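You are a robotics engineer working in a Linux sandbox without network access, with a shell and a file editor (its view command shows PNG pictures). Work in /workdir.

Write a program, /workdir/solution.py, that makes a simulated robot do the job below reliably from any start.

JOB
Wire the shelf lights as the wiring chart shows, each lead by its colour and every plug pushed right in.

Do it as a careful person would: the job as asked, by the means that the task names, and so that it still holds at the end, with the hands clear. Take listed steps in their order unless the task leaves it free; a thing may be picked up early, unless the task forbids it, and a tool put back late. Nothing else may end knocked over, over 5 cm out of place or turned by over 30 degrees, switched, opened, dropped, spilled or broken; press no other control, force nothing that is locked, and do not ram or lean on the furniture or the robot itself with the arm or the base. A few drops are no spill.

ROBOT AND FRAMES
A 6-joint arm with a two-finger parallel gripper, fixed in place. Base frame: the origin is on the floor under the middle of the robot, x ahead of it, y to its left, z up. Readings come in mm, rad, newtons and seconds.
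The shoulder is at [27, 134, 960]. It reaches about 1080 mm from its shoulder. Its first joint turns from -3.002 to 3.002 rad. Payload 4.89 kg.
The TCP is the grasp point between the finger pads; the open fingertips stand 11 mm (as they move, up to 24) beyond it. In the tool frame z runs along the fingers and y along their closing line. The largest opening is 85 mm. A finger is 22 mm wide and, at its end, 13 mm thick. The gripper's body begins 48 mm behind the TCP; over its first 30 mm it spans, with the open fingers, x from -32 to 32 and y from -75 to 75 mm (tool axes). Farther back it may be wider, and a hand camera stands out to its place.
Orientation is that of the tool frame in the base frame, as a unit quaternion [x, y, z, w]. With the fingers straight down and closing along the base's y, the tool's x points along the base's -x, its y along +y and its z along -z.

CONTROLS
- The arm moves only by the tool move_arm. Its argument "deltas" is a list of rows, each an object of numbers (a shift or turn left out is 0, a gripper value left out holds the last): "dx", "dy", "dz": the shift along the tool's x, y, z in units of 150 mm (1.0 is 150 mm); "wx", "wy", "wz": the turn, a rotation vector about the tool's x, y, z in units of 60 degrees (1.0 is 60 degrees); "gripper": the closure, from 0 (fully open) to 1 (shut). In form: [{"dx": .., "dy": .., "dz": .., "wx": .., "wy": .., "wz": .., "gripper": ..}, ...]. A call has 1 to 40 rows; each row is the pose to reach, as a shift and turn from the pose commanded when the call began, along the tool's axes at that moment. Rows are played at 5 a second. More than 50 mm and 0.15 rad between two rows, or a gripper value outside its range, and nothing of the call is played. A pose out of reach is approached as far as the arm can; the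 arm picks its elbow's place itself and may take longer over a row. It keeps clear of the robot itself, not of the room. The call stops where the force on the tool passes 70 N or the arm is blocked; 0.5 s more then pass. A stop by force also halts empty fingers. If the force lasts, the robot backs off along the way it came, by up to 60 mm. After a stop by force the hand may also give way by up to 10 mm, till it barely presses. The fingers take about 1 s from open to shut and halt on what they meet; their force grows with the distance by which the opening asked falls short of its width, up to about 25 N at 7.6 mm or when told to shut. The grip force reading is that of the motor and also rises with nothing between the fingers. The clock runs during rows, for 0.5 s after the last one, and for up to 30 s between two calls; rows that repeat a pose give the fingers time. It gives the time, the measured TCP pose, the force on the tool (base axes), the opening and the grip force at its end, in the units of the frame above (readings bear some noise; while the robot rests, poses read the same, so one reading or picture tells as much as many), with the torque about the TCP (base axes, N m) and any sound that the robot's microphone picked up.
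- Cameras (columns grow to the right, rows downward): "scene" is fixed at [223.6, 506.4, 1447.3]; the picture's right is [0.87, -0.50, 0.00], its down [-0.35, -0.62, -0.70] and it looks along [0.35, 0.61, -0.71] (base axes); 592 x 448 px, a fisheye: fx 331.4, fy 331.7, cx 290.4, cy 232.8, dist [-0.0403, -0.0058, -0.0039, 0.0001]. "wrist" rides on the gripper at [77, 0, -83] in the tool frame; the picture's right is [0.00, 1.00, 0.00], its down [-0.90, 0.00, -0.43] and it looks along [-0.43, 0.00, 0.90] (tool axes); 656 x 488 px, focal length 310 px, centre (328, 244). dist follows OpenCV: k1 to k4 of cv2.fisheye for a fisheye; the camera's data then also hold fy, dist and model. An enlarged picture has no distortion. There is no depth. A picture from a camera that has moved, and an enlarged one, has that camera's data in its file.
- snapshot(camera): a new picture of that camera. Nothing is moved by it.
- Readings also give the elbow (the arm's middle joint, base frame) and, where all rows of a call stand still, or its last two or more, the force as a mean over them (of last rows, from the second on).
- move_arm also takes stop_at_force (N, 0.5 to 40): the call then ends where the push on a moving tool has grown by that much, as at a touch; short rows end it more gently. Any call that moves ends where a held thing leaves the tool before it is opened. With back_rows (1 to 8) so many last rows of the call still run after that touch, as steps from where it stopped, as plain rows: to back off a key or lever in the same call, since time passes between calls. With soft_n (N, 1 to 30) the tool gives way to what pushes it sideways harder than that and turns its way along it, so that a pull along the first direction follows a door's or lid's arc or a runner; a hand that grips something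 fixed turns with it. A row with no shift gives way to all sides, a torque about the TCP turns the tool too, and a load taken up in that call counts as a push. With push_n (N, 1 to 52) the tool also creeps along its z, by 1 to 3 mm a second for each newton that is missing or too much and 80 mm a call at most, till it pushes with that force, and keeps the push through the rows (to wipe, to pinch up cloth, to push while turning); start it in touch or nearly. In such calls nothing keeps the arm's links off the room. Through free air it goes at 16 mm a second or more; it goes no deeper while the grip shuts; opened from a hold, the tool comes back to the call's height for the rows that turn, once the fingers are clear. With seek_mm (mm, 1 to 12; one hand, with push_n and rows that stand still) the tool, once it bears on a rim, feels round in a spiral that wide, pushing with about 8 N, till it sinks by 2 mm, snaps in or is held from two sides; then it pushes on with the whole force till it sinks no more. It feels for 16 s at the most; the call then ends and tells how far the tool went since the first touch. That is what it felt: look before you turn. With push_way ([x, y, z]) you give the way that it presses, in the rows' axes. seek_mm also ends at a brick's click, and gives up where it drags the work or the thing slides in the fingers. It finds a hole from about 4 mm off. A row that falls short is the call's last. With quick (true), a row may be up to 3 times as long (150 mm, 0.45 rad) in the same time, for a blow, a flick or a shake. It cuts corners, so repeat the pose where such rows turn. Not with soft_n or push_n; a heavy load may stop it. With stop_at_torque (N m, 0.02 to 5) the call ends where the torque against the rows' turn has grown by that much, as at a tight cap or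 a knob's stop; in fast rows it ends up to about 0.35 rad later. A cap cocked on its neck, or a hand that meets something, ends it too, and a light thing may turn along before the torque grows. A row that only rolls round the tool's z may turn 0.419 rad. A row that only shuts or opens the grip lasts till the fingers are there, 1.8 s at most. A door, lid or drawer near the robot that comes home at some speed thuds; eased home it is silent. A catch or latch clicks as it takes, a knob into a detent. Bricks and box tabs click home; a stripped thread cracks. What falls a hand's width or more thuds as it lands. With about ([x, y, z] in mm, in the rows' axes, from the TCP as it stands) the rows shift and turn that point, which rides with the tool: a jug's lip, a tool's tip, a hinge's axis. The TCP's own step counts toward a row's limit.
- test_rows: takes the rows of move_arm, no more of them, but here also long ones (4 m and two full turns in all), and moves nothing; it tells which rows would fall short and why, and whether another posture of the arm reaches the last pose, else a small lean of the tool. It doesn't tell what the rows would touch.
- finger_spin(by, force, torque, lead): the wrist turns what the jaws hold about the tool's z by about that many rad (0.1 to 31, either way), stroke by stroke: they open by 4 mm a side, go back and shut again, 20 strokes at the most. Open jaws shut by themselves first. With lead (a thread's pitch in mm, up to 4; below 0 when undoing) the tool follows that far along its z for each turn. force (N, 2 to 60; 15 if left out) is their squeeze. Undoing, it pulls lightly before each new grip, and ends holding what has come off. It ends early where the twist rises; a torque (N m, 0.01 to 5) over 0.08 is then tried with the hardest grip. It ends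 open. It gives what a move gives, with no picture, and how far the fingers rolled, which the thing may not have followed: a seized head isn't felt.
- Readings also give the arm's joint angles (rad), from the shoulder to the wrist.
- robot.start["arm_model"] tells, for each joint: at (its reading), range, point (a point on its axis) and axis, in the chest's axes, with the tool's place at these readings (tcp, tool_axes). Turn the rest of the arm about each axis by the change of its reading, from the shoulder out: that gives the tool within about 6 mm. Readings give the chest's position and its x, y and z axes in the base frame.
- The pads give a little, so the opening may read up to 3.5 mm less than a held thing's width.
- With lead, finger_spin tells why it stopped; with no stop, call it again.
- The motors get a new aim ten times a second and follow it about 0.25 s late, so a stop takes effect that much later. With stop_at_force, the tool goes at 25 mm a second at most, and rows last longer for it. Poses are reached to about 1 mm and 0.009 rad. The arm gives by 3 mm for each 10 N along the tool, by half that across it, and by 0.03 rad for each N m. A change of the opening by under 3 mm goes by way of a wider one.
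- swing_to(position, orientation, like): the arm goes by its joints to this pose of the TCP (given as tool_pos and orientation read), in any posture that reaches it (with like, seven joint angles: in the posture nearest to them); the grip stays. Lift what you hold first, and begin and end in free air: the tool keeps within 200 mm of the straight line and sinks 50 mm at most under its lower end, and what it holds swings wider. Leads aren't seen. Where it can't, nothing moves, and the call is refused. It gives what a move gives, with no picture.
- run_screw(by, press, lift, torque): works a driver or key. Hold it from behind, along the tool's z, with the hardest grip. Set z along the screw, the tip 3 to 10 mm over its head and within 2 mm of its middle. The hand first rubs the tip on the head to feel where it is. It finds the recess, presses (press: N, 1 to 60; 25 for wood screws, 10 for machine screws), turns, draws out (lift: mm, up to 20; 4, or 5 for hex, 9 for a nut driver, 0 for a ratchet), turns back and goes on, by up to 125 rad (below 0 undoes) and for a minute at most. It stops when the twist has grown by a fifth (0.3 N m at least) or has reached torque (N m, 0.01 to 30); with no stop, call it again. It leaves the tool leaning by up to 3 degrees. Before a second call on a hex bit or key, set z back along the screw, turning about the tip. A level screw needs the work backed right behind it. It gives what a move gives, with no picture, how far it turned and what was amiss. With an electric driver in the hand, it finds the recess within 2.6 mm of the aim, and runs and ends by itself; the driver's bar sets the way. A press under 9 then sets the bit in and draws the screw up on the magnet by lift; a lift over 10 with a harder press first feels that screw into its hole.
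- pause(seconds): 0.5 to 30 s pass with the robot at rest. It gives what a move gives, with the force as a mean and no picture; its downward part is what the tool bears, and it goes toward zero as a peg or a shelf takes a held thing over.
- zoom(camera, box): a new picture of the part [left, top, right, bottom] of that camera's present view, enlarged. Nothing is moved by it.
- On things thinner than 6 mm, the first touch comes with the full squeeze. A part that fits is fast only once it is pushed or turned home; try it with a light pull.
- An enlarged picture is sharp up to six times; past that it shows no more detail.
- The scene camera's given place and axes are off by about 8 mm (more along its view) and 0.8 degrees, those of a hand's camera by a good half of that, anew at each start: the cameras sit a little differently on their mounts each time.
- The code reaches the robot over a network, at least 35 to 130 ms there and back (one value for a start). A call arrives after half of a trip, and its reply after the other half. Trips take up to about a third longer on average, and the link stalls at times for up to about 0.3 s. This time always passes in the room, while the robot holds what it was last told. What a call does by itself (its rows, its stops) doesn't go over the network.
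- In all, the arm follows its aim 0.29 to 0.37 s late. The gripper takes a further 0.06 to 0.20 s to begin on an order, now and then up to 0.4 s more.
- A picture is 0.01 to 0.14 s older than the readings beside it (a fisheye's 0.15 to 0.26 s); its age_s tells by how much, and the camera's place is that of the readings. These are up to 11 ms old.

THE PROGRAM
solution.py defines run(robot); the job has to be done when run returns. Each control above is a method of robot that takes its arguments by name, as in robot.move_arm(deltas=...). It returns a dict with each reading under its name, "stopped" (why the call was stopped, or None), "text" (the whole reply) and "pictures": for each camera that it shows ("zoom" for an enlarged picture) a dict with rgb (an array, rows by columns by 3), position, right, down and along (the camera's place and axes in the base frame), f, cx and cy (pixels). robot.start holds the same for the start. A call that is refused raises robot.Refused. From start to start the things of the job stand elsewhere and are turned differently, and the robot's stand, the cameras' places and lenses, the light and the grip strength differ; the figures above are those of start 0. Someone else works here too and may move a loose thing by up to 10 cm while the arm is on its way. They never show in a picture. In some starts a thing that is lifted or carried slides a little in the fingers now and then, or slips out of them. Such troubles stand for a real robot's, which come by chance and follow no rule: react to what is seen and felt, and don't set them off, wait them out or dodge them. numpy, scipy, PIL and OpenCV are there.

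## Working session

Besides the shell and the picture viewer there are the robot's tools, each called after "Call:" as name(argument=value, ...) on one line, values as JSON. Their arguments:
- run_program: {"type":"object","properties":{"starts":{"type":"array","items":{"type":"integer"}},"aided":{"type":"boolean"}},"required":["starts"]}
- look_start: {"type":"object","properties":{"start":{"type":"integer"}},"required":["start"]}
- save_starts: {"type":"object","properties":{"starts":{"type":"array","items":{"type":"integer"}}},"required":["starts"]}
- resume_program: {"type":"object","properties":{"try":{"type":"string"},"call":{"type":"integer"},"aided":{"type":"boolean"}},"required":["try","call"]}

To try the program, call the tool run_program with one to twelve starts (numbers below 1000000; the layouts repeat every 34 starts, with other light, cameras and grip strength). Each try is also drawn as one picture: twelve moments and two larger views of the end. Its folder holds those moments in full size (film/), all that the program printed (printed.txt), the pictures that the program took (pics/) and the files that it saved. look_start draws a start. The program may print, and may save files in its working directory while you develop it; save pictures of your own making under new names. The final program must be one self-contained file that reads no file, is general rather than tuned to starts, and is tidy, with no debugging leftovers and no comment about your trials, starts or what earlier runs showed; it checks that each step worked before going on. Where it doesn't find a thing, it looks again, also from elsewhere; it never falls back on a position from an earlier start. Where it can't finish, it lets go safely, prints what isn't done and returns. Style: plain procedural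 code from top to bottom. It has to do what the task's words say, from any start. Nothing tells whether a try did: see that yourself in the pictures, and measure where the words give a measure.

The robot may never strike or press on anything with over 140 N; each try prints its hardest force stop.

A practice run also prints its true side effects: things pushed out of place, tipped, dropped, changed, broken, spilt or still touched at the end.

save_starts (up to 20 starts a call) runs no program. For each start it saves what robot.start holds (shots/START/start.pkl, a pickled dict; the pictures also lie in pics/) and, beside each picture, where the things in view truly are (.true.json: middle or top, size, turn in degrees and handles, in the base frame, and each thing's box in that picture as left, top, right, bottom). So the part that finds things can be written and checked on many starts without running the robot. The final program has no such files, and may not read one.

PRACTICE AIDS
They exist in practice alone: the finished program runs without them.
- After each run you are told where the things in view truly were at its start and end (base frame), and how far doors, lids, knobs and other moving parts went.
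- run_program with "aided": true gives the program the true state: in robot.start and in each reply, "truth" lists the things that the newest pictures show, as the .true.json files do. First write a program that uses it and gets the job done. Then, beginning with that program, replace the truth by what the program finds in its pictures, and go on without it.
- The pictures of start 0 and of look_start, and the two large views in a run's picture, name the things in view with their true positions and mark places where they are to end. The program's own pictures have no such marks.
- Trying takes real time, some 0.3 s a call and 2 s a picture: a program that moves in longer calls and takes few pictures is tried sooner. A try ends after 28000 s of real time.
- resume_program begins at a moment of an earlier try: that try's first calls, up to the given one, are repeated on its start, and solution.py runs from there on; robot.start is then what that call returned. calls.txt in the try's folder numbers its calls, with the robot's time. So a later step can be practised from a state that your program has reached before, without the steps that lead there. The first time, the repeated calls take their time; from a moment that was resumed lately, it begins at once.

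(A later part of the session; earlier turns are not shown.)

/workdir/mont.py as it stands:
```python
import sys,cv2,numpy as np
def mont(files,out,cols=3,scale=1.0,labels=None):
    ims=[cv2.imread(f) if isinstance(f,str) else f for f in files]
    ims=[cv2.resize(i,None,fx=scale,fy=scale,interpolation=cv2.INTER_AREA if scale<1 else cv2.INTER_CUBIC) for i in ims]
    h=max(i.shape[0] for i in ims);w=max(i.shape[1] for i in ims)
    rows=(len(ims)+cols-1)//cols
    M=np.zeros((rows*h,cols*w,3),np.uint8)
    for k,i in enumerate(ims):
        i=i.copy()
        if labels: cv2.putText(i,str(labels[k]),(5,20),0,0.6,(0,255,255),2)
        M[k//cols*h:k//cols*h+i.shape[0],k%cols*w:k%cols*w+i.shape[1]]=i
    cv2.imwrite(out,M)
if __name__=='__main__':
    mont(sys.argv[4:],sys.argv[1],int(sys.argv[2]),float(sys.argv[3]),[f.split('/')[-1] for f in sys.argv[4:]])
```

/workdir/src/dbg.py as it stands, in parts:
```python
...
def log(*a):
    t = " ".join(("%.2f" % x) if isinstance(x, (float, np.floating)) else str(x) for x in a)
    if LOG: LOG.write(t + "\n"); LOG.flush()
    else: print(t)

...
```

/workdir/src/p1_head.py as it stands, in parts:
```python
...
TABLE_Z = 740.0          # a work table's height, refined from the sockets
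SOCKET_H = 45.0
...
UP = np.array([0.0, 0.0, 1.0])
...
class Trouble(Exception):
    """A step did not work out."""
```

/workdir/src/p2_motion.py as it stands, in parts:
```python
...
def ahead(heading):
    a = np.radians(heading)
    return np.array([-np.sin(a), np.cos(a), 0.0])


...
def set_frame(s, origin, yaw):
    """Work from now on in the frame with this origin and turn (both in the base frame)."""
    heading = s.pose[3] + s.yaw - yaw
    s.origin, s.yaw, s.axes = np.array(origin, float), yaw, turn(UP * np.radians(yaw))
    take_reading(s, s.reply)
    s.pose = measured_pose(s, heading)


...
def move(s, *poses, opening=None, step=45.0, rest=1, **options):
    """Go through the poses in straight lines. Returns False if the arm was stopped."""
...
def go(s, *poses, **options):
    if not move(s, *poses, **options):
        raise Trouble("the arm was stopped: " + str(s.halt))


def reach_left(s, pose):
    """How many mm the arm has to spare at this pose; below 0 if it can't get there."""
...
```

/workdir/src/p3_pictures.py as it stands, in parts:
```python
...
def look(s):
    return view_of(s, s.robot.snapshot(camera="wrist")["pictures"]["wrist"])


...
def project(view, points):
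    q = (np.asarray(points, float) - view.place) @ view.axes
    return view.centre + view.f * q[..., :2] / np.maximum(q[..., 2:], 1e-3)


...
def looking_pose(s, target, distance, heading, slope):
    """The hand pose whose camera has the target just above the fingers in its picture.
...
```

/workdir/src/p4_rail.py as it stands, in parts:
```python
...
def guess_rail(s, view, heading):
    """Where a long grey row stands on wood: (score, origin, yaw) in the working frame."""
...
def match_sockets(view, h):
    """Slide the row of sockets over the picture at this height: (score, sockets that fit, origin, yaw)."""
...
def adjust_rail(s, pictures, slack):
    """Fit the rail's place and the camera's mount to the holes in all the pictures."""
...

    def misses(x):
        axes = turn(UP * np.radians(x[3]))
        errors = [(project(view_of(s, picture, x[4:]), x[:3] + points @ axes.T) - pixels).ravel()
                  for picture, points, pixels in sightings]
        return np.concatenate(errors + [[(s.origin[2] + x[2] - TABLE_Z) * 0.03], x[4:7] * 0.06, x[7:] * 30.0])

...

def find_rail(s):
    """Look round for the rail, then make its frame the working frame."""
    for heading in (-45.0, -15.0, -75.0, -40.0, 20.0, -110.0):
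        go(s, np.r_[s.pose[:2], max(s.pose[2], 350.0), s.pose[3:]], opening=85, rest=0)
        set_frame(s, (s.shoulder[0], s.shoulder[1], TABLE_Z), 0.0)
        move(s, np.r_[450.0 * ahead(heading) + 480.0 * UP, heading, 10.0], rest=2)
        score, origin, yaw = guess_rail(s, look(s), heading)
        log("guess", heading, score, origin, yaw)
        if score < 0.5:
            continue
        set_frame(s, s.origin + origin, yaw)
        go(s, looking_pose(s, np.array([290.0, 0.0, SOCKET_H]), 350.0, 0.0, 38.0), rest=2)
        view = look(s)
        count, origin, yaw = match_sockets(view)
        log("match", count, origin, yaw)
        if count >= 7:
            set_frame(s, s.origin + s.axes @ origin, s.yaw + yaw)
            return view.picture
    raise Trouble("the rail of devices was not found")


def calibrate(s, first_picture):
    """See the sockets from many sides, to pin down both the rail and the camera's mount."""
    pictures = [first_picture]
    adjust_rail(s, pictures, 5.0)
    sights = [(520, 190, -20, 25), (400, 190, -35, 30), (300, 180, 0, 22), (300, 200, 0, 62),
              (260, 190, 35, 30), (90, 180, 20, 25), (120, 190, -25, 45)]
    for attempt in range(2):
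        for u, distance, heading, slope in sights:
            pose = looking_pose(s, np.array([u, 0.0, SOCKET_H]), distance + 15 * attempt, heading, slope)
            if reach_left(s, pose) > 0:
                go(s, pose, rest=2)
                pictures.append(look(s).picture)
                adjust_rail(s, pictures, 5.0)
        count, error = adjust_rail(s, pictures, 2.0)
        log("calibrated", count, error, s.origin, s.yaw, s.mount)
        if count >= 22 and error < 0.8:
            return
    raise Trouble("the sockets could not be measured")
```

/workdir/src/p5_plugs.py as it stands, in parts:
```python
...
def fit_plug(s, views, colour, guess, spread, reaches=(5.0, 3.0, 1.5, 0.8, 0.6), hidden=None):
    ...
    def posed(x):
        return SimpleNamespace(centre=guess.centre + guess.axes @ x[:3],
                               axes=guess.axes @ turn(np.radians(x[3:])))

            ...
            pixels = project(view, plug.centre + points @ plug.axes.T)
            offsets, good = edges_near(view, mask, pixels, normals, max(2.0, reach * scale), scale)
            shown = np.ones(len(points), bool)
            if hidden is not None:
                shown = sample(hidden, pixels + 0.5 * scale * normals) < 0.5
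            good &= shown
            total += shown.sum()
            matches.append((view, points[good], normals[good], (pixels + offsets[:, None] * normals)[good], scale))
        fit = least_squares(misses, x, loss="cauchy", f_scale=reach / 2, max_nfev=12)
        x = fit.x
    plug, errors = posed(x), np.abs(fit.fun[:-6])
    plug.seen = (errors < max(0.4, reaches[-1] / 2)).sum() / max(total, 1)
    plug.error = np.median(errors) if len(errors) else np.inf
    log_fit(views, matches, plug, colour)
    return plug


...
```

```bash
cd /workdir && cat src/p6_survey.py src/p7_hand.py
```

```text
# ---------------------------------------------------------------- surveying the table

def seated_plug(name):
    return plug_at((SOCKETS[name][0], -BODY / 2, SOCKET_H), 0.0)


def pose_over(s, target, distance, headings=(0.0,), slopes=(75, 68, 61, 54, 47, 40)):
    """The steepest view of the target that the arm can take up, or None."""
    for slope in slopes:
        for heading in headings:
            pose = looking_pose(s, np.array(target, float), distance, heading, slope)
            if reach_left(s, pose) > 0 and room_left(pose, 85.0) > 8:
                return pose
    return None


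def travel(s, pose, opening=None, rest=2):
    """Take the empty hand to the pose, keeping above the devices and the leads."""
    h = max(min(s.pose[2], pose[2]), 135.0)
    way = [np.r_[s.pose[:2], h, s.pose[3:]]] if s.pose[2] < h else []
    way += [np.r_[pose[:2], h, pose[3:]]] if pose[2] < h else []
    go(s, *way, pose, opening=opening, rest=rest)


def nearest_view(s, u):
    return min(s.views, key=lambda view: abs(view.middle - u))


def measure_table(s):
    """Find the table's front edge and its right end from where the wood stops."""
    us, vs = np.arange(0.0, 1000.0, 2.0), np.arange(-400.0, -20.0, 2.0)
    wood = np.max([sample(hue_classes(view.rgb, s.wood)["wood"].astype(np.float32), project(view, grid(us, vs, 0.0)))
                   for view in s.views], axis=0)
    s.table_edge = vs[np.argmax(np.cumsum(0.5 - wood[:, :350].mean(1)))]
    s.table_end = us[np.argmax(np.cumsum(wood[(vs > s.table_edge + 10) & (vs < -50)].mean(0) - 0.5))]
    log("table", s.table_edge, s.table_end)


def misses_at(s, plug):
    return sum(np.linalg.norm(plug.centre - place) < 12.0 for place in s.misses)


def survey(s, stations=(0.0, 310.0, 620.0)):
    """Look over the table: keep s.seated true to what is seen, and list the loose plugs."""
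    s.views = []
    for u in stations if s.pose[0] < np.mean(stations) else stations[::-1]:
        travel(s, pose_over(s, (u, -95.0, 0.0), 390.0, (0.0, -15.0, -30.0)), opening=85)
        s.views.append(look_closely(s, np.array([u, -115.0, 0.0]), 185.0))
        s.views[-1].middle = u
    if s.wood is None:
        s.wood = wood_hue(np.vstack([view.rgb for view in s.views]))
        measure_table(s)
    for name, colour in list(s.seated.items()):
        points = seated_plug(name).centre + grid([-3.0, 0.0, 3.0], [-12.0, -6.0, 0.0, 6.0], 5.0)
        view = nearest_view(s, SOCKETS[name][0])
        share = sample(lead_mask(s, view.rgb, colour), project(view, points)).mean()
        if share < 0.5:
            log("LOST from", name, share)
            del s.seated[name]
    s.loose = {}
    for colour, names in CHART.items():
        wanted = sum(name not in s.seated for name in names)
        found = []
        for view in s.views if wanted else []:
            for plug in find_plugs(s, view, colour):
                aside = abs(plug.centre[0] - view.middle)
                plug.rank = plug.score - aside / 1000.0 - 0.1 * misses_at(s, plug)
                if plug.score > 0.5 and aside < 230.0:
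                    found.append(plug)
        plugs = []
        for plug in sorted(found, key=lambda plug: -plug.rank):
            if all(np.linalg.norm(plug.centre - other.centre) > 14 for other in plugs):
                plugs.append(plug)
        s.loose[colour] = sorted(plugs[:wanted], key=lambda plug: plug.centre[0])
        if wanted:
            log("  loose", colour, [(p.centre[:2].round().tolist(), round(heading_of(p.axes[:, 1])), round(float(p.score), 2)) for p in plugs])
    log_map(s, s.views)


# ---------------------------------------------------------------- taking hold of a plug

PLUGGING_TILTS = (25.0, 30.0, 35.0, 39.0, 21.0)
OTHER_TILTS = (12.0, 45.0, 0.0, -12.0, -25.0)


def room_left(pose, opening):
    """The gap in mm between the hand and the devices, the chart and the goods at the left."""
    half = opening / 2
    boxes = [((0, 0, 5), (11, half + 13, 19)), ((0, 0, -31), (19, min(half + 38, 75), 17)),
             ((0, 0, -75), (34, 75, 27)), ((0, 0, -195), (48, 48, 95)), ((78, 0, -96), (27, 24, 23))]
    cube = np.stack(np.meshgrid(*[np.linspace(-1, 1, 5)] * 3), axis=-1).reshape(-1, 3)
    points = np.vstack([np.add(middle, cube * size) for middle, size in boxes])
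    u, v, h = (pose[:3] + points @ hand_axes(pose[3], pose[4]).T).T
    beside = np.maximum(RAIL_ENDS[0] - u, u - RAIL_ENDS[1])
    return min(np.max([beside, -v, h - RAIL_TOP], axis=0).min(), np.max([beside, -8 - v, h - 9], axis=0).min(),
               np.maximum(135 - v, h - 360).min(), np.maximum(u + 185, h - 215).min(), h[-len(cube):].min() - 8)


def grip_pose(plug, heading, tilt, clearance=1.0):
    """The hand round the plug, with its lowest edge this far above the plug's underside."""
    tips = plug.centre.copy()
    tips[2] = max(clearance, plug.centre[2] - LYING_H + 1.0) + 11.0 * abs(np.sin(np.radians(tilt)))
    return np.r_[tips - FINGERTIP * hand_axes(heading, tilt)[:, 2], heading, tilt]


def choose_grip(s, colour, plug, socket=None):
    """The hand's (heading, tilt) for this plug, or None. Given a socket, it suits that too."""
    heading = heading_of(plug.axes[:, 1])
    for tilt in PLUGGING_TILTS + (() if socket else OTHER_TILTS):
        if socket and reach_left(s, grip_pose(seated_plug(socket), 0.0, tilt)) < 0:
            continue
        for turned in (heading, heading - np.copysign(360.0, heading)):
            pose = grip_pose(plug, turned, tilt)
            if (min(reach_left(s, pose), reach_left(s, pose + (0, 0, 35, 0, 0))) > 0
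                    and room_left(pose, LEADS[colour].width + 12) > 3):
                return turned, tilt
    return None


def hold_pose(held, centre, heading):
    """The hand pose that puts the held plug level at this place."""
    return np.r_[np.array(centre) - hand_axes(heading, held.tilt) @ held.offset, heading, held.tilt]


def held_plug(s):
    """Where the held plug is now."""
    level = s.hand @ hand_axes(0.0, s.held.tilt).T
    return SimpleNamespace(centre=s.tcp + s.hand @ s.held.offset, axes=level)


def note_hold(s, colour, plug):
    pitch = np.degrees(np.arcsin(plug.axes[2, 1]))
    s.held = SimpleNamespace(colour=colour, offset=s.hand.T @ (plug.centre - s.tcp),
                             tilt=measured_pose(s, s.pose[3])[4] - pitch)


def holding(s):
    return s.held is not None and abs(s.width - LEADS[s.held.colour].width) < 2.0


def see_held(s):
    """Measure how the plug sits in the fingers. Returns False if that can't be made out."""
    colour, expected = s.held.colour, held_plug(s)
    view = look_closely(s, expected.centre, 28.0)
    hidden = np.zeros(view.rgb.shape[:2], np.float32)
    half = LEADS[colour].width / 2
    for side in (-1, 1):
        finger = box_corners((0, side * (half + 5.0), 5.0), (11.5, 7.5, 19.5))
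        cover(hidden, view, s.tcp + finger @ s.hand.T)
    for reaches in ((3.0, 2.0, 1.2, 0.7, 0.6), (8.0, 6.0, 4.0, 3.0, 2.0, 1.2, 0.7, 0.6)):
        plug = fit_plug(s, [view], colour, expected, np.array([0.7, 3.0, 3.0, 6.0, 0.3, 0.3]), reaches, hidden)
        log("  held", len(FITS), desc(plug), "shift", (plug.centre - expected.centre) @ expected.axes, "w", s.width)
        if plug.seen > 0.65:
            note_hold(s, colour, plug)
            return True
    return False


def other_leads(s, view, colour, points):
    """The share of these points at which the view shows a lead of another colour."""
    pixels = project(view, points)
    return np.mean(np.max([sample(lead_mask(s, view.rgb, other), pixels) for other in CHART if other != colour], axis=0) > 0.7)


def see_loose(s, colour, rough):
    """Look at a loose plug from nearby. Returns its pose with the .view, or None."""
    heading = heading_of(rough.axes[:, 1])
    pose = pose_over(s, rough.centre, 210.0, (np.clip(heading, -90, 90), np.clip(heading, -45, 45), 0.0, -30.0))
    if pose is None:
        return None
    travel(s, pose, opening=85)
    view = look_closely(s, rough.centre, 55.0)
    near = [plug for plug in find_plugs(s, view, colour)
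            if plug.score > 0.4 and np.linalg.norm(plug.centre - rough.centre) < 30]
    if not near:
        log("  not seen near")
        return None
    plug = min(near, key=lambda plug: np.linalg.norm(plug.centre - rough.centre))
    plug = fit_plug(s, [view], colour, plug, np.array([4.0, 4.0, 0.3, 4.0, 3.0, 10.0]))
    plug.view = view
    top = plug.centre + grid([-3.0, 0.0, 3.0], np.arange(-22.0, 13.0), 5.0) @ plug.axes.T
    plug.covered = other_leads(s, view, colour, top) > 0.04
    log("  near", len(FITS), desc(plug), "cov", other_leads(s, view, colour, top))
    return plug if plug.seen > 0.5 else None


def grasp(s, colour, plug, heading, tilt, gap=6.0):
    """Close the fingers round a plug just seen. Returns whether it is held."""
    width, first_view = LEADS[colour].width, plug.view
    travel(s, grip_pose(plug, heading, tilt) + (0, 0, 32, 0, 0), opening=width + 2 * gap)
    view = look_closely(s, plug.centre, 30.0)
    plug = fit_plug(s, [first_view, view], colour, plug, np.array([4.0, 4.0, 4.0, 10.0, 10.0, 10.0]))
    log("  over", len(FITS), desc(plug), "tilt", tilt)
    if plug.seen < 0.6:
        return False
    heading += wrap(heading_of(plug.axes[:, 1]) - heading)
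    beside = grid(np.outer([-1, 1], width / 2 + np.arange(2.0, gap + 14.0)).ravel(), np.arange(-16.0, 10.0), -6.0)
    crowded = other_leads(s, first_view, colour, plug.centre + beside @ plug.axes.T) > 0.005
    pose = grip_pose(plug, heading, tilt, 5.0 if crowded else 1.0)
    go(s, pose + (0, 0, 17, 0, 0), rest=0)
    if not move(s, pose, step=6.0, stop_at_force=5.0):
        log("  down stopped", s.tcp - pose[:3], s.force, s.halt)
        if s.tcp[2] > grip_pose(plug, heading, tilt)[2] + 6.0:
            return False
        go(s, s.pose + (0, 0, 1, 0, 0))
    go(s, s.pose, opening=0)
    axes = turn(UP * np.radians(heading)) @ turn([np.arcsin(plug.axes[2, 1]), 0, 0])
    centre = plug.centre - s.hand[:, 1] * (s.hand[:, 1] @ (plug.centre - s.tcp))
    note_hold(s, colour, SimpleNamespace(centre=centre, axes=axes))
    log("  shut", s.width, s.force, "crowded", crowded)
    return holding(s)


def let_go(s):
    """Open a little and draw the fingers off along their own length."""
    s.held = None
    go(s, s.pose, opening=max(s.width, 15.0) + 9.0)
    go(s, s.pose + np.r_[-30.0 * hand_axes(*s.pose[3:])[:, 2], 0, 0], rest=0)
```

```bash
cd /workdir && cat src/p8_plugging.py src/p8b_plan.py src/p9_state.py src/t2.py src/dbg.py lg.sh
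```

```text
# ---------------------------------------------------------------- carrying and plugging in

CARRY_H, DRAG_H, STAND_OFF = 66.0, 150.0, -105.0


def loop_gap(colour, point):
    """How far a point lies outside the loop that this lead makes once it is plugged in."""
    left, right = (SOCKETS[name][0] for name in CHART[colour])
    half = (right - left) / 2
    radius = min(half, 90.0)
    du = np.maximum(abs(point[0] - left - half) - half + radius, 0.0)
    dv = np.maximum(-point[1] - LEADS[colour].loop + radius, 0.0)
    return np.hypot(du, dv) - radius


def wired(s):
    return [colour for colour, names in CHART.items() if all(name in s.seated for name in names)]


def carry(s, *places):
    """Take the held plug through these (u, v, h, heading). Returns False if it snags or slips out."""
    poses = [hold_pose(s.held, place[:3], place[3]) for place in places]
    done = move(s, *poses, step=25.0, rest=0, stop_at_force=6.0)
    log("  carried", done, s.halt, held_plug(s).centre, s.force, s.width)
    return done and holding(s)


def within_reach(s, u, v, h, heading=0.0):
    """The place nearest to this one where the arm can hold the plug."""
    shifts = [(du, dv) for du in np.arange(-400.0, 401.0, 10.0) for dv in np.arange(-60.0, 101.0, 10.0)
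              if v + dv > min(v, s.table_edge + 60.0) - 1.0]
    for du, dv in sorted(shifts, key=lambda shift: np.hypot(shift[0], 2.0 * shift[1])):
        pose = hold_pose(s.held, (u + du, v + dv, h), heading)
        if reach_left(s, pose) > 0 and room_left(pose, 20.0) > 3:
            return u + du, v + dv, h, heading
    raise Trouble("the place is out of reach")


def crowding(s, coming=()):
    """A map (u, v, cost) of how hard the held lead's plugs would be to pick up at each place."""
    colour = s.held.colour
    us, vs = np.arange(-200.0, s.table_end, 5.0), np.arange(s.table_edge - 20.0, -10.0, 5.0)
    places = grid(us, vs, 3.0)
    cables = np.zeros(places.shape[:2], np.float32)
    for view in s.views:
        pixels = project(view, places)
        seen = np.max([sample(lead_mask(s, view.rgb, other), pixels) for other in CHART if other != colour], axis=0)
        cables = np.maximum(cables, seen * (np.abs(us - view.middle) < 200.0) * (places[..., 1] > s.table_edge))
    u, v = places[..., 0], places[..., 1]
    cost = 400.0 * cv2.blur(cables, (11, 11)) + 8.0 * np.maximum(0.0, np.max([s.table_edge + 55.0 - v, v + 90.0], axis=0))
    for other in {*wired(s), *coming} - {colour}:
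        cost += 5.0 * np.clip(38.0 - loop_gap(other, (u, v)), 0.0, 60.0)
    for other, plugs in s.loose.items():
        for plug in plugs if other != colour else []:
            cost += 8.0 * np.maximum(0.0, 55.0 - np.hypot(u - plug.centre[0], v - plug.centre[1]))
    return u.ravel(), v.ravel(), cost.ravel()


def trailing(tail, places, reach):
    """Where a plug ends up that is drawn along behind the hand."""
    tail = np.array(tail[:2])
    for start, end in zip(places, places[1:]):
        for point in np.linspace(start[:2], end[:2], 25):
            tail += (point - tail) * max(0.0, 1.0 - reach / max(np.linalg.norm(point - tail), 1.0))
    return tail


def drag(s, socket, tail):
    """Draw the lead along, its cable off the table, so that its other plug trails to a clear place."""
    start, u, length = held_plug(s).centre, SOCKETS[socket][0], LEADS[s.held.colour].length
    us, vs, costs = crowding(s)
    up, lane = within_reach(s, *start[:2], DRAG_H, s.pose[3]), s.table_edge + 68.0
    options = []
    for beyond in np.arange(-200.0, 201.0, 25.0):
        far = within_reach(s, u + beyond, lane, DRAG_H)
        places = [up, within_reach(s, up[0] + np.clip(far[0] - up[0], -100.0, 100.0), lane, DRAG_H), far]
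        end = trailing(tail, places, np.sqrt(length ** 2 - DRAG_H ** 2) - 25.0)
        end = trailing(end, [far, (u, -BODY / 2)], length - 35.0)
        slack = max(0.0, 0.6 * length - np.hypot(end[0] - u, end[1]))
        options.append((costs[np.argmin(np.hypot(us - end[0], vs - end[1]))] + 0.2 * abs(beyond) + 2.0 * slack, places, end))
    cost, places, end = min(options, key=lambda option: option[0])
    log("  drag", np.array(places).round().tolist(), "tail ->", end, cost)
    return carry(s, (*start[:2], max(start[2], 35.0), s.pose[3]), *places)


def hoist(s, socket, side):
    """Lift the whole lead, then lay its other plug down on that side (-1 or 1) of the socket."""
    start, u, length = held_plug(s).centre, SOCKETS[socket][0], LEADS[s.held.colour].length
    us, vs, costs = crowding(s)
    costs = costs + 2.0 * np.abs(np.hypot(us - u, vs) - 0.75 * length) + 150.0 * ((us - u) * side < 0)
    costs += 5.0 * np.maximum(0.0, np.abs(us - 300.0) - 350.0)
    spot = us[np.argmin(costs)], vs[np.argmin(costs)]
    way = np.sign(u - spot[0])
    log("  hoist", spot)
    return carry(s, (*start[:2], max(start[2], 35.0), s.pose[3]), within_reach(s, *start[:2], DRAG_H, s.pose[3]),
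                 within_reach(s, start[0], STAND_OFF, length + 15.0),
                 within_reach(s, spot[0], spot[1] + 35.0, length + 15.0),
                 within_reach(s, spot[0] + way * 0.3 * length, spot[1] + 25.0, 0.85 * length),
                 within_reach(s, spot[0] + way * 0.6 * length, spot[1] + 15.0, DRAG_H))


def put_down(s, coming=()):
    """Lay the held plug on a clear spot nearby, pointing at the devices."""
    if holding(s):
        start, h = held_plug(s).centre, max(held_plug(s).centre[2], 35.0)
        us, vs, costs = crowding(s, coming)
        costs = costs + np.hypot(us - start[0], vs - start[1])
        for plug in s.loose[s.held.colour]:
            if np.linalg.norm(plug.centre - s.taken_from) > 10.0:
                costs += 8.0 * np.maximum(0.0, 55.0 - np.hypot(us - plug.centre[0], vs - plug.centre[1]))
        for k in np.argsort(costs):
            pose = hold_pose(s.held, (us[k], vs[k], LYING_H), 0.0)
            if reach_left(s, pose) > 10 and room_left(pose, 30.0) > 5:
                log("  put down at", us[k], vs[k])
                carry(s, (*start[:2], h, s.pose[3]), (us[k], vs[k], h, 0.0))
                break
    if holding(s):
        move(s, hold_pose(s.held, (*held_plug(s).centre[:2], LYING_H + 0.5), s.pose[3]), step=10.0, stop_at_force=4.0)
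    let_go(s)


def push_home(s, pose):
    """Push from this pose till the plug goes no farther, then ease off. Returns whether it snapped."""
    pose, snapped, push, advance = pose.copy(), False, 0.0, 7.0
    for _ in range(8):
        pose[1] += advance
        moved = move(s, pose, step=2.5, rest=3)
        push, snapped = -s.force[1], snapped or bool(s.reply.get("heard"))
        log("  push %.1f" % advance, held_plug(s).centre - (0, -15, 45), s.force, s.reply.get("heard"), s.halt)
        if not moved or push > 18.0 or held_plug(s).centre[1] > 6.0 - BODY / 2:
            break
        advance = np.clip((23.0 - push) / 3.3, 1.5, 5.0)
    for _ in range(3):
        if push < 4.0:
            break
        move(s, s.pose - (0, min((push - 1.0) / 3.6, 5.0), 0, 0, 0), step=2.5, rest=3)
        push = -s.force[1]
    return snapped


def insert(s, socket):
    """Bring the held plug to its socket and push it in. Returns whether it went home."""
    u, pin = SOCKETS[socket][0], LEADS[s.held.colour].pin
    for shift in ((0.0, 0.0), (0.0, 0.0), (0.0, 1.5), (0.0, -1.5)):
        # Dipped, the plug shows against the wood rather than against the devices.
        pose = hold_pose(s.held, (u, STAND_OFF, CARRY_H), 0.0)
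        while pose[4] > s.held.tilt - 20.0 and reach_left(s, pose - (0, 0, 0, 0, 2)) > 0:
            pose[4] -= 2.0
        if not (move(s, pose, step=25.0, rest=2, stop_at_force=6.0) and holding(s) and see_held(s)):
            return False
        target = np.array([u + shift[0], -BODY / 2 - pin - 3.0, SOCKET_H + shift[1]])
        pose, home = hold_pose(s.held, target, 0.0), hold_pose(s.held, seated_plug(socket).centre, 0.0)
        log("  hold", s.held.offset, s.held.tilt, "room", room_left(home, 27.0), "reach", reach_left(s, home))
        if room_left(home, 27.0) < 1.0 or reach_left(s, home) < -5.0:
            return False
        if not move(s, pose - (0, 22, -3, 0, 0), pose - (0, 10, 0, 0, 0), pose, step=20.0, rest=3):
            return False
        miss = (held_plug(s).centre - target) * (1, 0, 1)
        pose[:3] -= np.where(np.abs(miss) > 0.5, 0.7 * miss, 0.0)
        if push_home(s, pose) or held_plug(s).centre[1] > -BODY / 2 - 1.0:
            s.seated[socket] = s.held.colour
            let_go(s)
            return True
        if not (move(s, pose - (0, 15, 0, 0, 0), step=10.0) and holding(s)):
            return False
    return False


def see_seated(s, socket):
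    """Look at a plug in its socket from above. Returns its pose with the .view, or None."""
    expected = seated_plug(socket)
    pose = pose_over(s, expected.centre, 210.0, (0.0, -15.0, -30.0))
    if abs(pose[0] - s.pose[0]) > 45.0 or np.linalg.norm(pose[1:] - s.pose[1:]) > 5.0:
        travel(s, pose, opening=85)
    view = look_closely(s, expected.centre, 36.0)
    plug = fit_plug(s, [view], s.seated[socket], expected, np.array([2.0, 4.0, 0.1, 1.0, 1.0, 8.0]),
                    (8.0, 5.0, 3.0, 1.5, 0.8, 0.6))
    plug.view = view
    log("  seated", socket, len(FITS), desc(plug), "off", plug.centre - expected.centre)
    return plug if plug.seen > 0.4 else None


def take_seated(s, socket):
    colour, plug = s.seated[socket], see_seated(s, socket)
    grip = plug and choose_grip(s, colour, plug, socket)
    return bool(grip) and grasp(s, colour, plug, *grip, gap=4.5)


# ---------------------------------------------------------------- what to do next

def caged(plug, loops, margin=28.0):
    return [colour for colour in loops if loop_gap(colour, plug.centre) < margin]


def first_plug(s, colour, loops):
    """For a lead lying loose: (cost, the plug to take first, its socket), were these loops wired."""
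    plugs, (left, right) = s.loose[colour], CHART[colour]
    if not plugs:
        return 50.0, None, None
    middle = np.mean([plug.centre[0] for plug in plugs])
    way = (SOCKETS[left][0] + SOCKETS[right][0]) / 2 - middle
    options = []
    for plug in plugs:
        others = [other for other in plugs if other is not plug]
        leads_way = (plug.centre[0] - middle) * way >= 0
        socket = right if (way if leads_way or abs(way) > 200 else -way) > 0 else left
        cost = (10.0 * bool(caged(plug, loops)) + 3.0 * misses_at(s, plug) + plug.awkward + 0.3 * (not leads_way)
                + sum(1.0 + (LEADS[loop].length > 350) for other in others for loop in caged(other, loops)))
        options.append((cost, plug, socket))
    return min(options, key=lambda option: option[0])


def take(s, colour, rough, socket=None):
    """Pick up a loose plug, if it can be, with a grip that suits the socket. Returns whether it is held."""
    s.taken_from = rough.centre
    plug = see_loose(s, colour, rough)
    grip = plug and (choose_grip(s, colour, plug, socket) or choose_grip(s, colour, plug))
    if grip and (not plug.covered or misses_at(s, rough) > 1) and grasp(s, colour, plug, *grip):
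        return True
    log("  MISS", grip)
    s.misses.append(rough.centre)
    if s.held:
        let_go(s)
    return False


def start_lead(s):
    """Choose the lead that is least in the others' way, and put its first plug in."""
    done = wired(s)
    for colour, plugs in s.loose.items():
        for plug in plugs:
            plug.awkward = 0.0 if choose_grip(s, colour, plug, CHART[colour][1]) else 2.0 if choose_grip(s, colour, plug) else 20.0
    order = min(permutations([colour for colour in LEADS if colour not in done]), key=lambda order: sum(
        first_plug(s, colour, done + list(order[:k]))[0] * (1.0 + 0.02 * (k == 0)) for k, colour in enumerate(order)))
    log("ORDER", order, [round(first_plug(s, colour, done + list(order[:k]))[0], 1) for k, colour in enumerate(order)], s.reply["time"])
    colour = order[0]
    for other in order[1:]:
        cost, plug, _ = first_plug(s, other, done)
        if first_plug(s, other, done + [colour])[0] > cost + 6.0 and misses_at(s, plug) < 2:
            plug = min((plug for plug in s.loose[other] if caged(plug, [colour])), key=lambda plug: plug.awkward + misses_at(s, plug))
            log("STAGE", other, plug.centre)
            if take(s, other, plug):
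                put_down(s, [colour])
            return
    _, plug, socket = first_plug(s, colour, done)
    log("FIRST", colour, plug and plug.centre, socket)
    if plug is None or not take(s, colour, plug, socket):
        return
    u, start = SOCKETS[socket][0], held_plug(s).centre
    tail = next((other for other in s.loose[colour] if other is not plug), None)
    if tail is None:
        moved = hoist(s, socket, 1 if socket == CHART[colour][0] else -1)
    elif caged(tail, done) or tail.awkward > 2.0 or np.hypot(u - tail.centre[0], tail.centre[1]) > 0.85 * LEADS[colour].length:
        moved = drag(s, socket, tail.centre)
    else:
        moved = carry(s, (*start[:2], 35.0, s.pose[3]), ((start[0] + u) / 2, STAND_OFF, CARRY_H, 0.0))
    if not (moved and insert(s, socket)):
        put_down(s)


def reroute(s, colour, socket):
    """Unplug a lead whose other plug can't be had, lay it out afresh and plug it in again."""
    log("REROUTE", colour, socket)
    s.reroutes[colour] += 1
    s.taken_from = seated_plug(socket).centre
    if not take_seated(s, socket):
        if s.held:
            let_go(s)
        return
    del s.seated[socket]
    if not (move(s, s.pose - (0, 25, 0, 0, 0), step=5.0) and holding(s)
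            and carry(s, (SOCKETS[socket][0], STAND_OFF, CARRY_H, 0.0))
            and hoist(s, socket, 1 if socket == CHART[colour][0] else -1) and insert(s, socket)):
        put_down(s)


def finish_lead(s, colour):
    """Put in the second plug of a lead."""
    first, socket = sorted(CHART[colour], key=lambda name: name not in s.seated)
    plug = s.loose[colour][0] if s.loose[colour] else None
    log("SECOND", colour, plug and plug.centre, socket, s.reply["time"])
    if (plug is None or misses_at(s, plug) > 1 or not choose_grip(s, colour, plug)
            or (caged(plug, wired(s), 0.0) and not s.reroutes[colour])):
        reroute(s, colour, first)
    elif take(s, colour, plug, socket):
        start, heading = held_plug(s).centre, s.pose[3]
        halfway = (start[:2] + (SOCKETS[socket][0], STAND_OFF)) / 2
        if not (carry(s, (*(start - 15.0 * ahead(heading))[:2], 35.0, heading), (*halfway, CARRY_H, heading / 3))
                and insert(s, socket)):
            put_down(s)


def check_plugs(s):
    """Look closely at every plug and push again where one stands out. Returns whether all were home."""
    all_home = True
    for socket in [name for name in SOCKETS if name in s.seated]:
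        plug = see_seated(s, socket)
        if plug and plug.centre[1] > -BODY / 2 - 1.5:
            continue
        all_home = False
        log("REPUSH", socket)
        if take_seated(s, socket):
            push_home(s, s.pose)
        if s.held:
            let_go(s)
    return all_home


def begin(robot):
    start = robot.start
    s = SimpleNamespace(robot=robot, origin=np.array([0.0, 0.0, TABLE_Z]), yaw=0.0, axes=np.eye(3),
                        mount=np.zeros(6), wrist=start["pictures"]["wrist"], seated={}, held=None, wood=None,
                        misses=[], reroutes=dict.fromkeys(CHART, 0))
    s.shoulder = np.add(start["chest position"], start["arm_model"]["point"][0])
    take_reading(s, start)
    s.pose = measured_pose(s, -90.0)
    s.aim = (s.origin + s.tcp, s.hand)
    return s


def run(robot):
    s = begin(robot)
    calibrate(s, find_rail(s))
    pickle.dump(dict(origin=s.origin,yaw=s.yaw,mount=s.mount),open('state.pkl','wb'))
    ok = False
    try:
        for _ in range(16):
            survey(s)
            begun = [colour for colour in s.seated.values() if colour not in wired(s)]
            if begun:
                finish_lead(s, begun[0])
            elif len(wired(s)) < len(CHART):
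                start_lead(s)
            elif check_plugs(s):
                ok = True
                break
    except Trouble as e:
        log("TROUBLE", e)
        print("trouble", e)
    travel(s, pose_over(s, (300, -95.0, 0.0), 390.0), opening=85)
    print(len(s.seated), ok)
import pickle, time
np.set_printoptions(precision=2, suppress=True, linewidth=200)
LOG = open("log.txt", "w") if __name__ != "offline" else None
def log(*a):
    t = " ".join(("%.2f" % x) if isinstance(x, (float, np.floating)) else str(x) for x in a)
    if LOG: LOG.write(t + "\n"); LOG.flush()
    else: print(t)

FITS = []
def log_fit(views, matches, plug, colour):
    ims = []
    for view, points, normals, edges, scale in matches:
        im = view.rgb[..., ::-1].copy()
        P, _, _ = silhouette(view, colour, plug, 0.5)
        for q in project(view, plug.centre + P @ plug.axes.T):
            cv2.circle(im, tuple(np.int32(np.round(np.clip(q, -999, 9999)))), 1, (255, 255, 255), -1)
        for q in edges:
            cv2.circle(im, tuple(np.int32(np.round(q))), 2, (255, 0, 255), -1)
        ims.append(cv2.rotate(im, cv2.ROTATE_180))
    FITS.append(ims)
    if LOG: cv2.imwrite("fit%03d.jpg" % len(FITS), ims[-1])
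def desc(p):
    a = p.axes
    return "c=%s hd=%.1f pitch=%.1f roll=%.1f seen=%.2f err=%.2f sc=%.2f" % (p.centre, heading_of(a[:, 1]), np.degrees(np.arcsin(a[2, 1])), np.degrees(np.arcsin(a[2, 0])), getattr(p, "seen", -1), getattr(p, "error", -1), getattr(p, "score", -1))

MAPS = []
def log_map(s, views):
    us, vs = np.arange(-220.0, 860.0, 1.5), np.arange(40.0, -340.0, -1.5)
    G = grid(us, vs, 5.0)
    near = np.argmin([np.abs(G[..., 0] - v.middle) for v in views], axis=0)
    ims = [sample(v.rgb[..., ::-1].copy(), project(v, G)) for v in views]
    im = np.take_along_axis(np.array(ims), near[None, ..., None], 0)[0]
    im = np.clip(im * 1.4, 0, 255).astype(np.uint8)
    for c, ps in s.loose.items():
        for p in ps:
            a, b = p.centre, p.centre + 35 * p.axes[:, 1]
            f = lambda q: (int((q[0] + 220) / 1.5), int((40 - q[1]) / 1.5))
            cv2.line(im, f(a), f(b), (255, 255, 255), 1)
    MAPS.append(im)
    if LOG: cv2.imwrite("map%02d.jpg" % len(MAPS), im)
    log("SURVEY", len(MAPS), "fits so far", len(FITS))

grep -E "^(ORDER|FIRST|STAGE|SECOND|REROUTE|REPUSH|TROUBLE|LOST|calibr|guess|match)|MISS|stopped|put down|hoist|drag|carried False|not seen" runs/$1/log.txt | sed -e 's/  */ /g' | cut -c1-${2:-130}
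```

```bash
cd /workdir && python - <<'EOF'
import re
def sub(path, old, new):
    t = open(path).read()
    assert t.count(old) == 1, (path, old, t.count(old))
    open(path, 'w').write(t.replace(old, new))

# rail
t = open('src/p4_rail.py').read()
t = t[:t.index('def find_rail(s):')]
t += '''def calibrate(s, first_picture):
    """See the sockets from many sides, to pin down both the rail and the camera's mount."""
    pictures = [first_picture]
    adjust_rail(s, pictures, 5.0)
    sights = [(520, 190, -20, 25), (400, 190, -35, 30), (300, 180, 0, 22), (300, 200, 0, 62),
              (260, 190, 35, 30), (90, 180, 20, 25), (120, 190, -25, 45)]
    for attempt in range(2):
        for u, distance, heading, slope in sights:
            pose = looking_pose(s, np.array([u, 0.0, SOCKET_H]), distance + 15 * attempt, heading, slope)
            if reach_left(s, pose) > 0 and move(s, pose, rest=2):
                pictures.append(look(s).picture)
                adjust_rail(s, pictures, 5.0)
        count, error = adjust_rail(s, pictures, 2.0)
        log("calibrated", count, error, s.origin, s.yaw, s.mount)
        if count >= 22 and error < 0.8:
            return True
    return False


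def find_rail(s):
    """Look round for the rail, then make its frame the working frame."""
    for heading, distance in ((-45, 350), (-15, 320), (-75, 380), (-35, 330), (20, 350), (-110, 350)):
        go(s, np.r_[s.pose[:2], max(s.pose[2], 350.0), s.pose[3:]], opening=85, rest=0)
        s.mount = np.zeros(6)
        set_frame(s, (s.shoulder[0], s.shoulder[1], TABLE_Z), 0.0)
        move(s, np.r_[450.0 * ahead(heading) + 480.0 * UP, heading, 10.0], rest=2)
        score, origin, yaw = guess_rail(s, look(s), heading)
        log("guess", heading, score, origin, yaw)
        if score < 0.5:
            continue
        set_frame(s, s.origin + origin, yaw)
        move(s, looking_pose(s, np.array([290.0, 0.0, SOCKET_H]), distance, 0.0, 38.0), rest=2)
        view = look(s)
        score, count, origin, yaw = max((match_sockets(view, SOCKET_H + dh) for dh in range(-12, 13, 4)),
                                        key=lambda match: match[0])
        log("match", score, count, origin, yaw)
        if count >= 8:
            set_frame(s, s.origin + s.axes @ origin, s.yaw + yaw)
            if calibrate(s, view.picture):
                return
    raise Trouble("the rail of devices was not found")


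'''
open('src/p4_rail.py', 'w').write(t)

# fit
sub('src/p5_plugs.py', '''    def misses(x):
        plug = posed(x)
        return np.concatenate([((project(view, plug.centre + points @ plug.axes.T) - edges) * normals).sum(1) / scale
                               for view, points, normals, edges, scale in matches] + [0.3 * x / spread])
''', '''    def gaps(x):
        plug = posed(x)
        return np.concatenate([((project(view, plug.centre + points @ plug.axes.T) - edges) * normals).sum(1) / scale
                               for view, points, normals, edges, scale in matches])

    def misses(x):
        gap = gaps(x) / (reach / 2)
        return np.r_[reach / 2 * np.sign(gap) * np.sqrt(np.log1p(gap ** 2)), 0.3 * x / spread]
''')
sub('src/p5_plugs.py', '''        fit = least_squares(misses, x, loss="cauchy", f_scale=reach / 2, max_nfev=12)
        x = fit.x
    plug, errors = posed(x), np.abs(fit.fun[:-6])
''', '''        x = least_squares(misses, x, max_nfev=12).x
    plug, errors = posed(x), np.abs(gaps(x))
''')
EOF
cat off.py m2.py; cat runs/013_start6/calls.txt | tail -30; ls runs/013_start6/pics | tail -20; grep seated runs/013_start6/log.txt | grep -i sensor
```

```text
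import glob,sys,json
from mont import mont
src=''.join(open(f).read() for f in ['src/p1_head.py','src/dbg.py']+sorted(glob.glob('src/p[2-9]*.py')))
_n=__name__; __name__='offline'; exec(compile(src,'sol','exec')); __name__=_n
def fake(origin,yaw,mount,start=0):
    class Rb: pass
    Rb.start=pickle.load(open(f'/workdir/shots/{start%34}/start.pkl','rb'))
    s=begin(Rb); s.mount=np.array(mount); set_frame(s,origin,yaw); s.table_edge=-250; s.table_end=800
    return s
def loadpic(f):
    d=json.load(open(f[:-4]+'.json')); d={k:(np.array(v) if isinstance(v,list) else v) for k,v in d.items()}
    d['rgb']=cv2.imread(f)[...,::-1].copy(); return d
from off import *
import glob
def load(run):
    st=pickle.load(open(f'runs/{run}/state.pkl','rb'))
    s=fake(st['origin'],st['yaw'],st['mount'],int(run.split('start')[1]))
    vs=[view_of(s,loadpic(f)) for f in sorted(glob.glob(f'runs/{run}/pics/*_wrist.png'))[10:]]
    s.wood=wood_hue(np.vstack([v.rgb[:290] for v in vs[:2]])); s.table_end=834
    return s,vs
if __name__=='__main__':
    ims=[]
    for run,k,c in (('012_start4',0,'black'),('012_start17',1,'yellow')):
        s,vs=load(run)
        v=max(vs[2*k:2*k+2],key=lambda v:v.place[0])
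        m=lead_mask(s,v.rgb,c)
        ims+=[cv2.rotate(np.clip(v.rgb[:340,:,::-1]*1.3,0,255).astype(np.uint8),cv2.ROTATE_180),cv2.rotate(cv2.cvtColor(np.uint8(m[:340]*255),cv2.COLOR_GRAY2BGR),cv2.ROTATE_180)]
        print(s.wood,v.place)
    mont(ims,'v/a.jpg',2,1.2)
378 711.2 s move_arm
379 711.3 s zoom
380 712.9 s move_arm
381 713.0 s zoom
382 713.2 s zoom
383 715.8 s move_arm
384 715.8 s zoom
385 717.1 s move_arm
386 718.7 s move_arm
387 720.3 s move_arm
388 722.2 s move_arm
389 724.0 s move_arm
390 725.5 s move_arm
391 726.9 s move_arm
392 727.8 s move_arm
393 730.2 s move_arm
394 730.3 s zoom
395 732.0 s move_arm
396 732.0 s zoom
397 732.3 s zoom
398 734.0 s move_arm
399 734.0 s zoom
400 734.2 s zoom
401 736.3 s move_arm
402 736.4 s zoom
403 738.3 s move_arm
404 738.4 s zoom
405 740.3 s move_arm
406 740.4 s zoom
407 743.1 s move_arm
430_zoom.json
430_zoom.png
432_zoom.json
432_zoom.png
443_zoom.json
443_zoom.png
445_zoom.json
445_zoom.png
446_zoom.json
446_zoom.png
448_zoom.json
448_zoom.png
449_zoom.json
449_zoom.png
451_zoom.json
451_zoom.png
453_zoom.json
453_zoom.png
455_zoom.json
455_zoom.png
  seated sensor OUT 42 c=[ 67.51 -17.15  44.99] hd=5.9 pitch=79.2 roll=1.0 seen=0.66 err=0.29 sc=-1.00 off [ 0.01 -2.15 -0.01]
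  seated sensor OUT 43 c=[ 67.47 -17.16  44.99] hd=7.6 pitch=79.2 roll=1.3 seen=0.66 err=0.26 sc=-1.00 off [-0.03 -2.16 -0.01]
  seated driver SENSOR 47 c=[280.94 -13.62  45.01] hd=2.3 pitch=9.6 roll=1.3 seen=0.79 err=0.07 sc=-1.00 off [-0.06  1.38  0.01]
  seated sensor OUT 54 c=[ 67.49 -17.07  44.99] hd=0.8 pitch=79.3 roll=0.1 seen=0.64 err=0.21 sc=-1.00 off [-0.01 -2.07 -0.01]
  seated sensor OUT 55 c=[ 67.61 -17.07  44.99] hd=0.2 pitch=79.1 roll=0.0 seen=0.67 err=0.22 sc=-1.00 off [ 0.11 -2.07 -0.01]
  seated driver SENSOR 59 c=[281.01 -13.76  45.01] hd=0.3 pitch=0.0 roll=0.8 seen=0.69 err=0.05 sc=-1.00 off [0.01 1.24 0.01]
```

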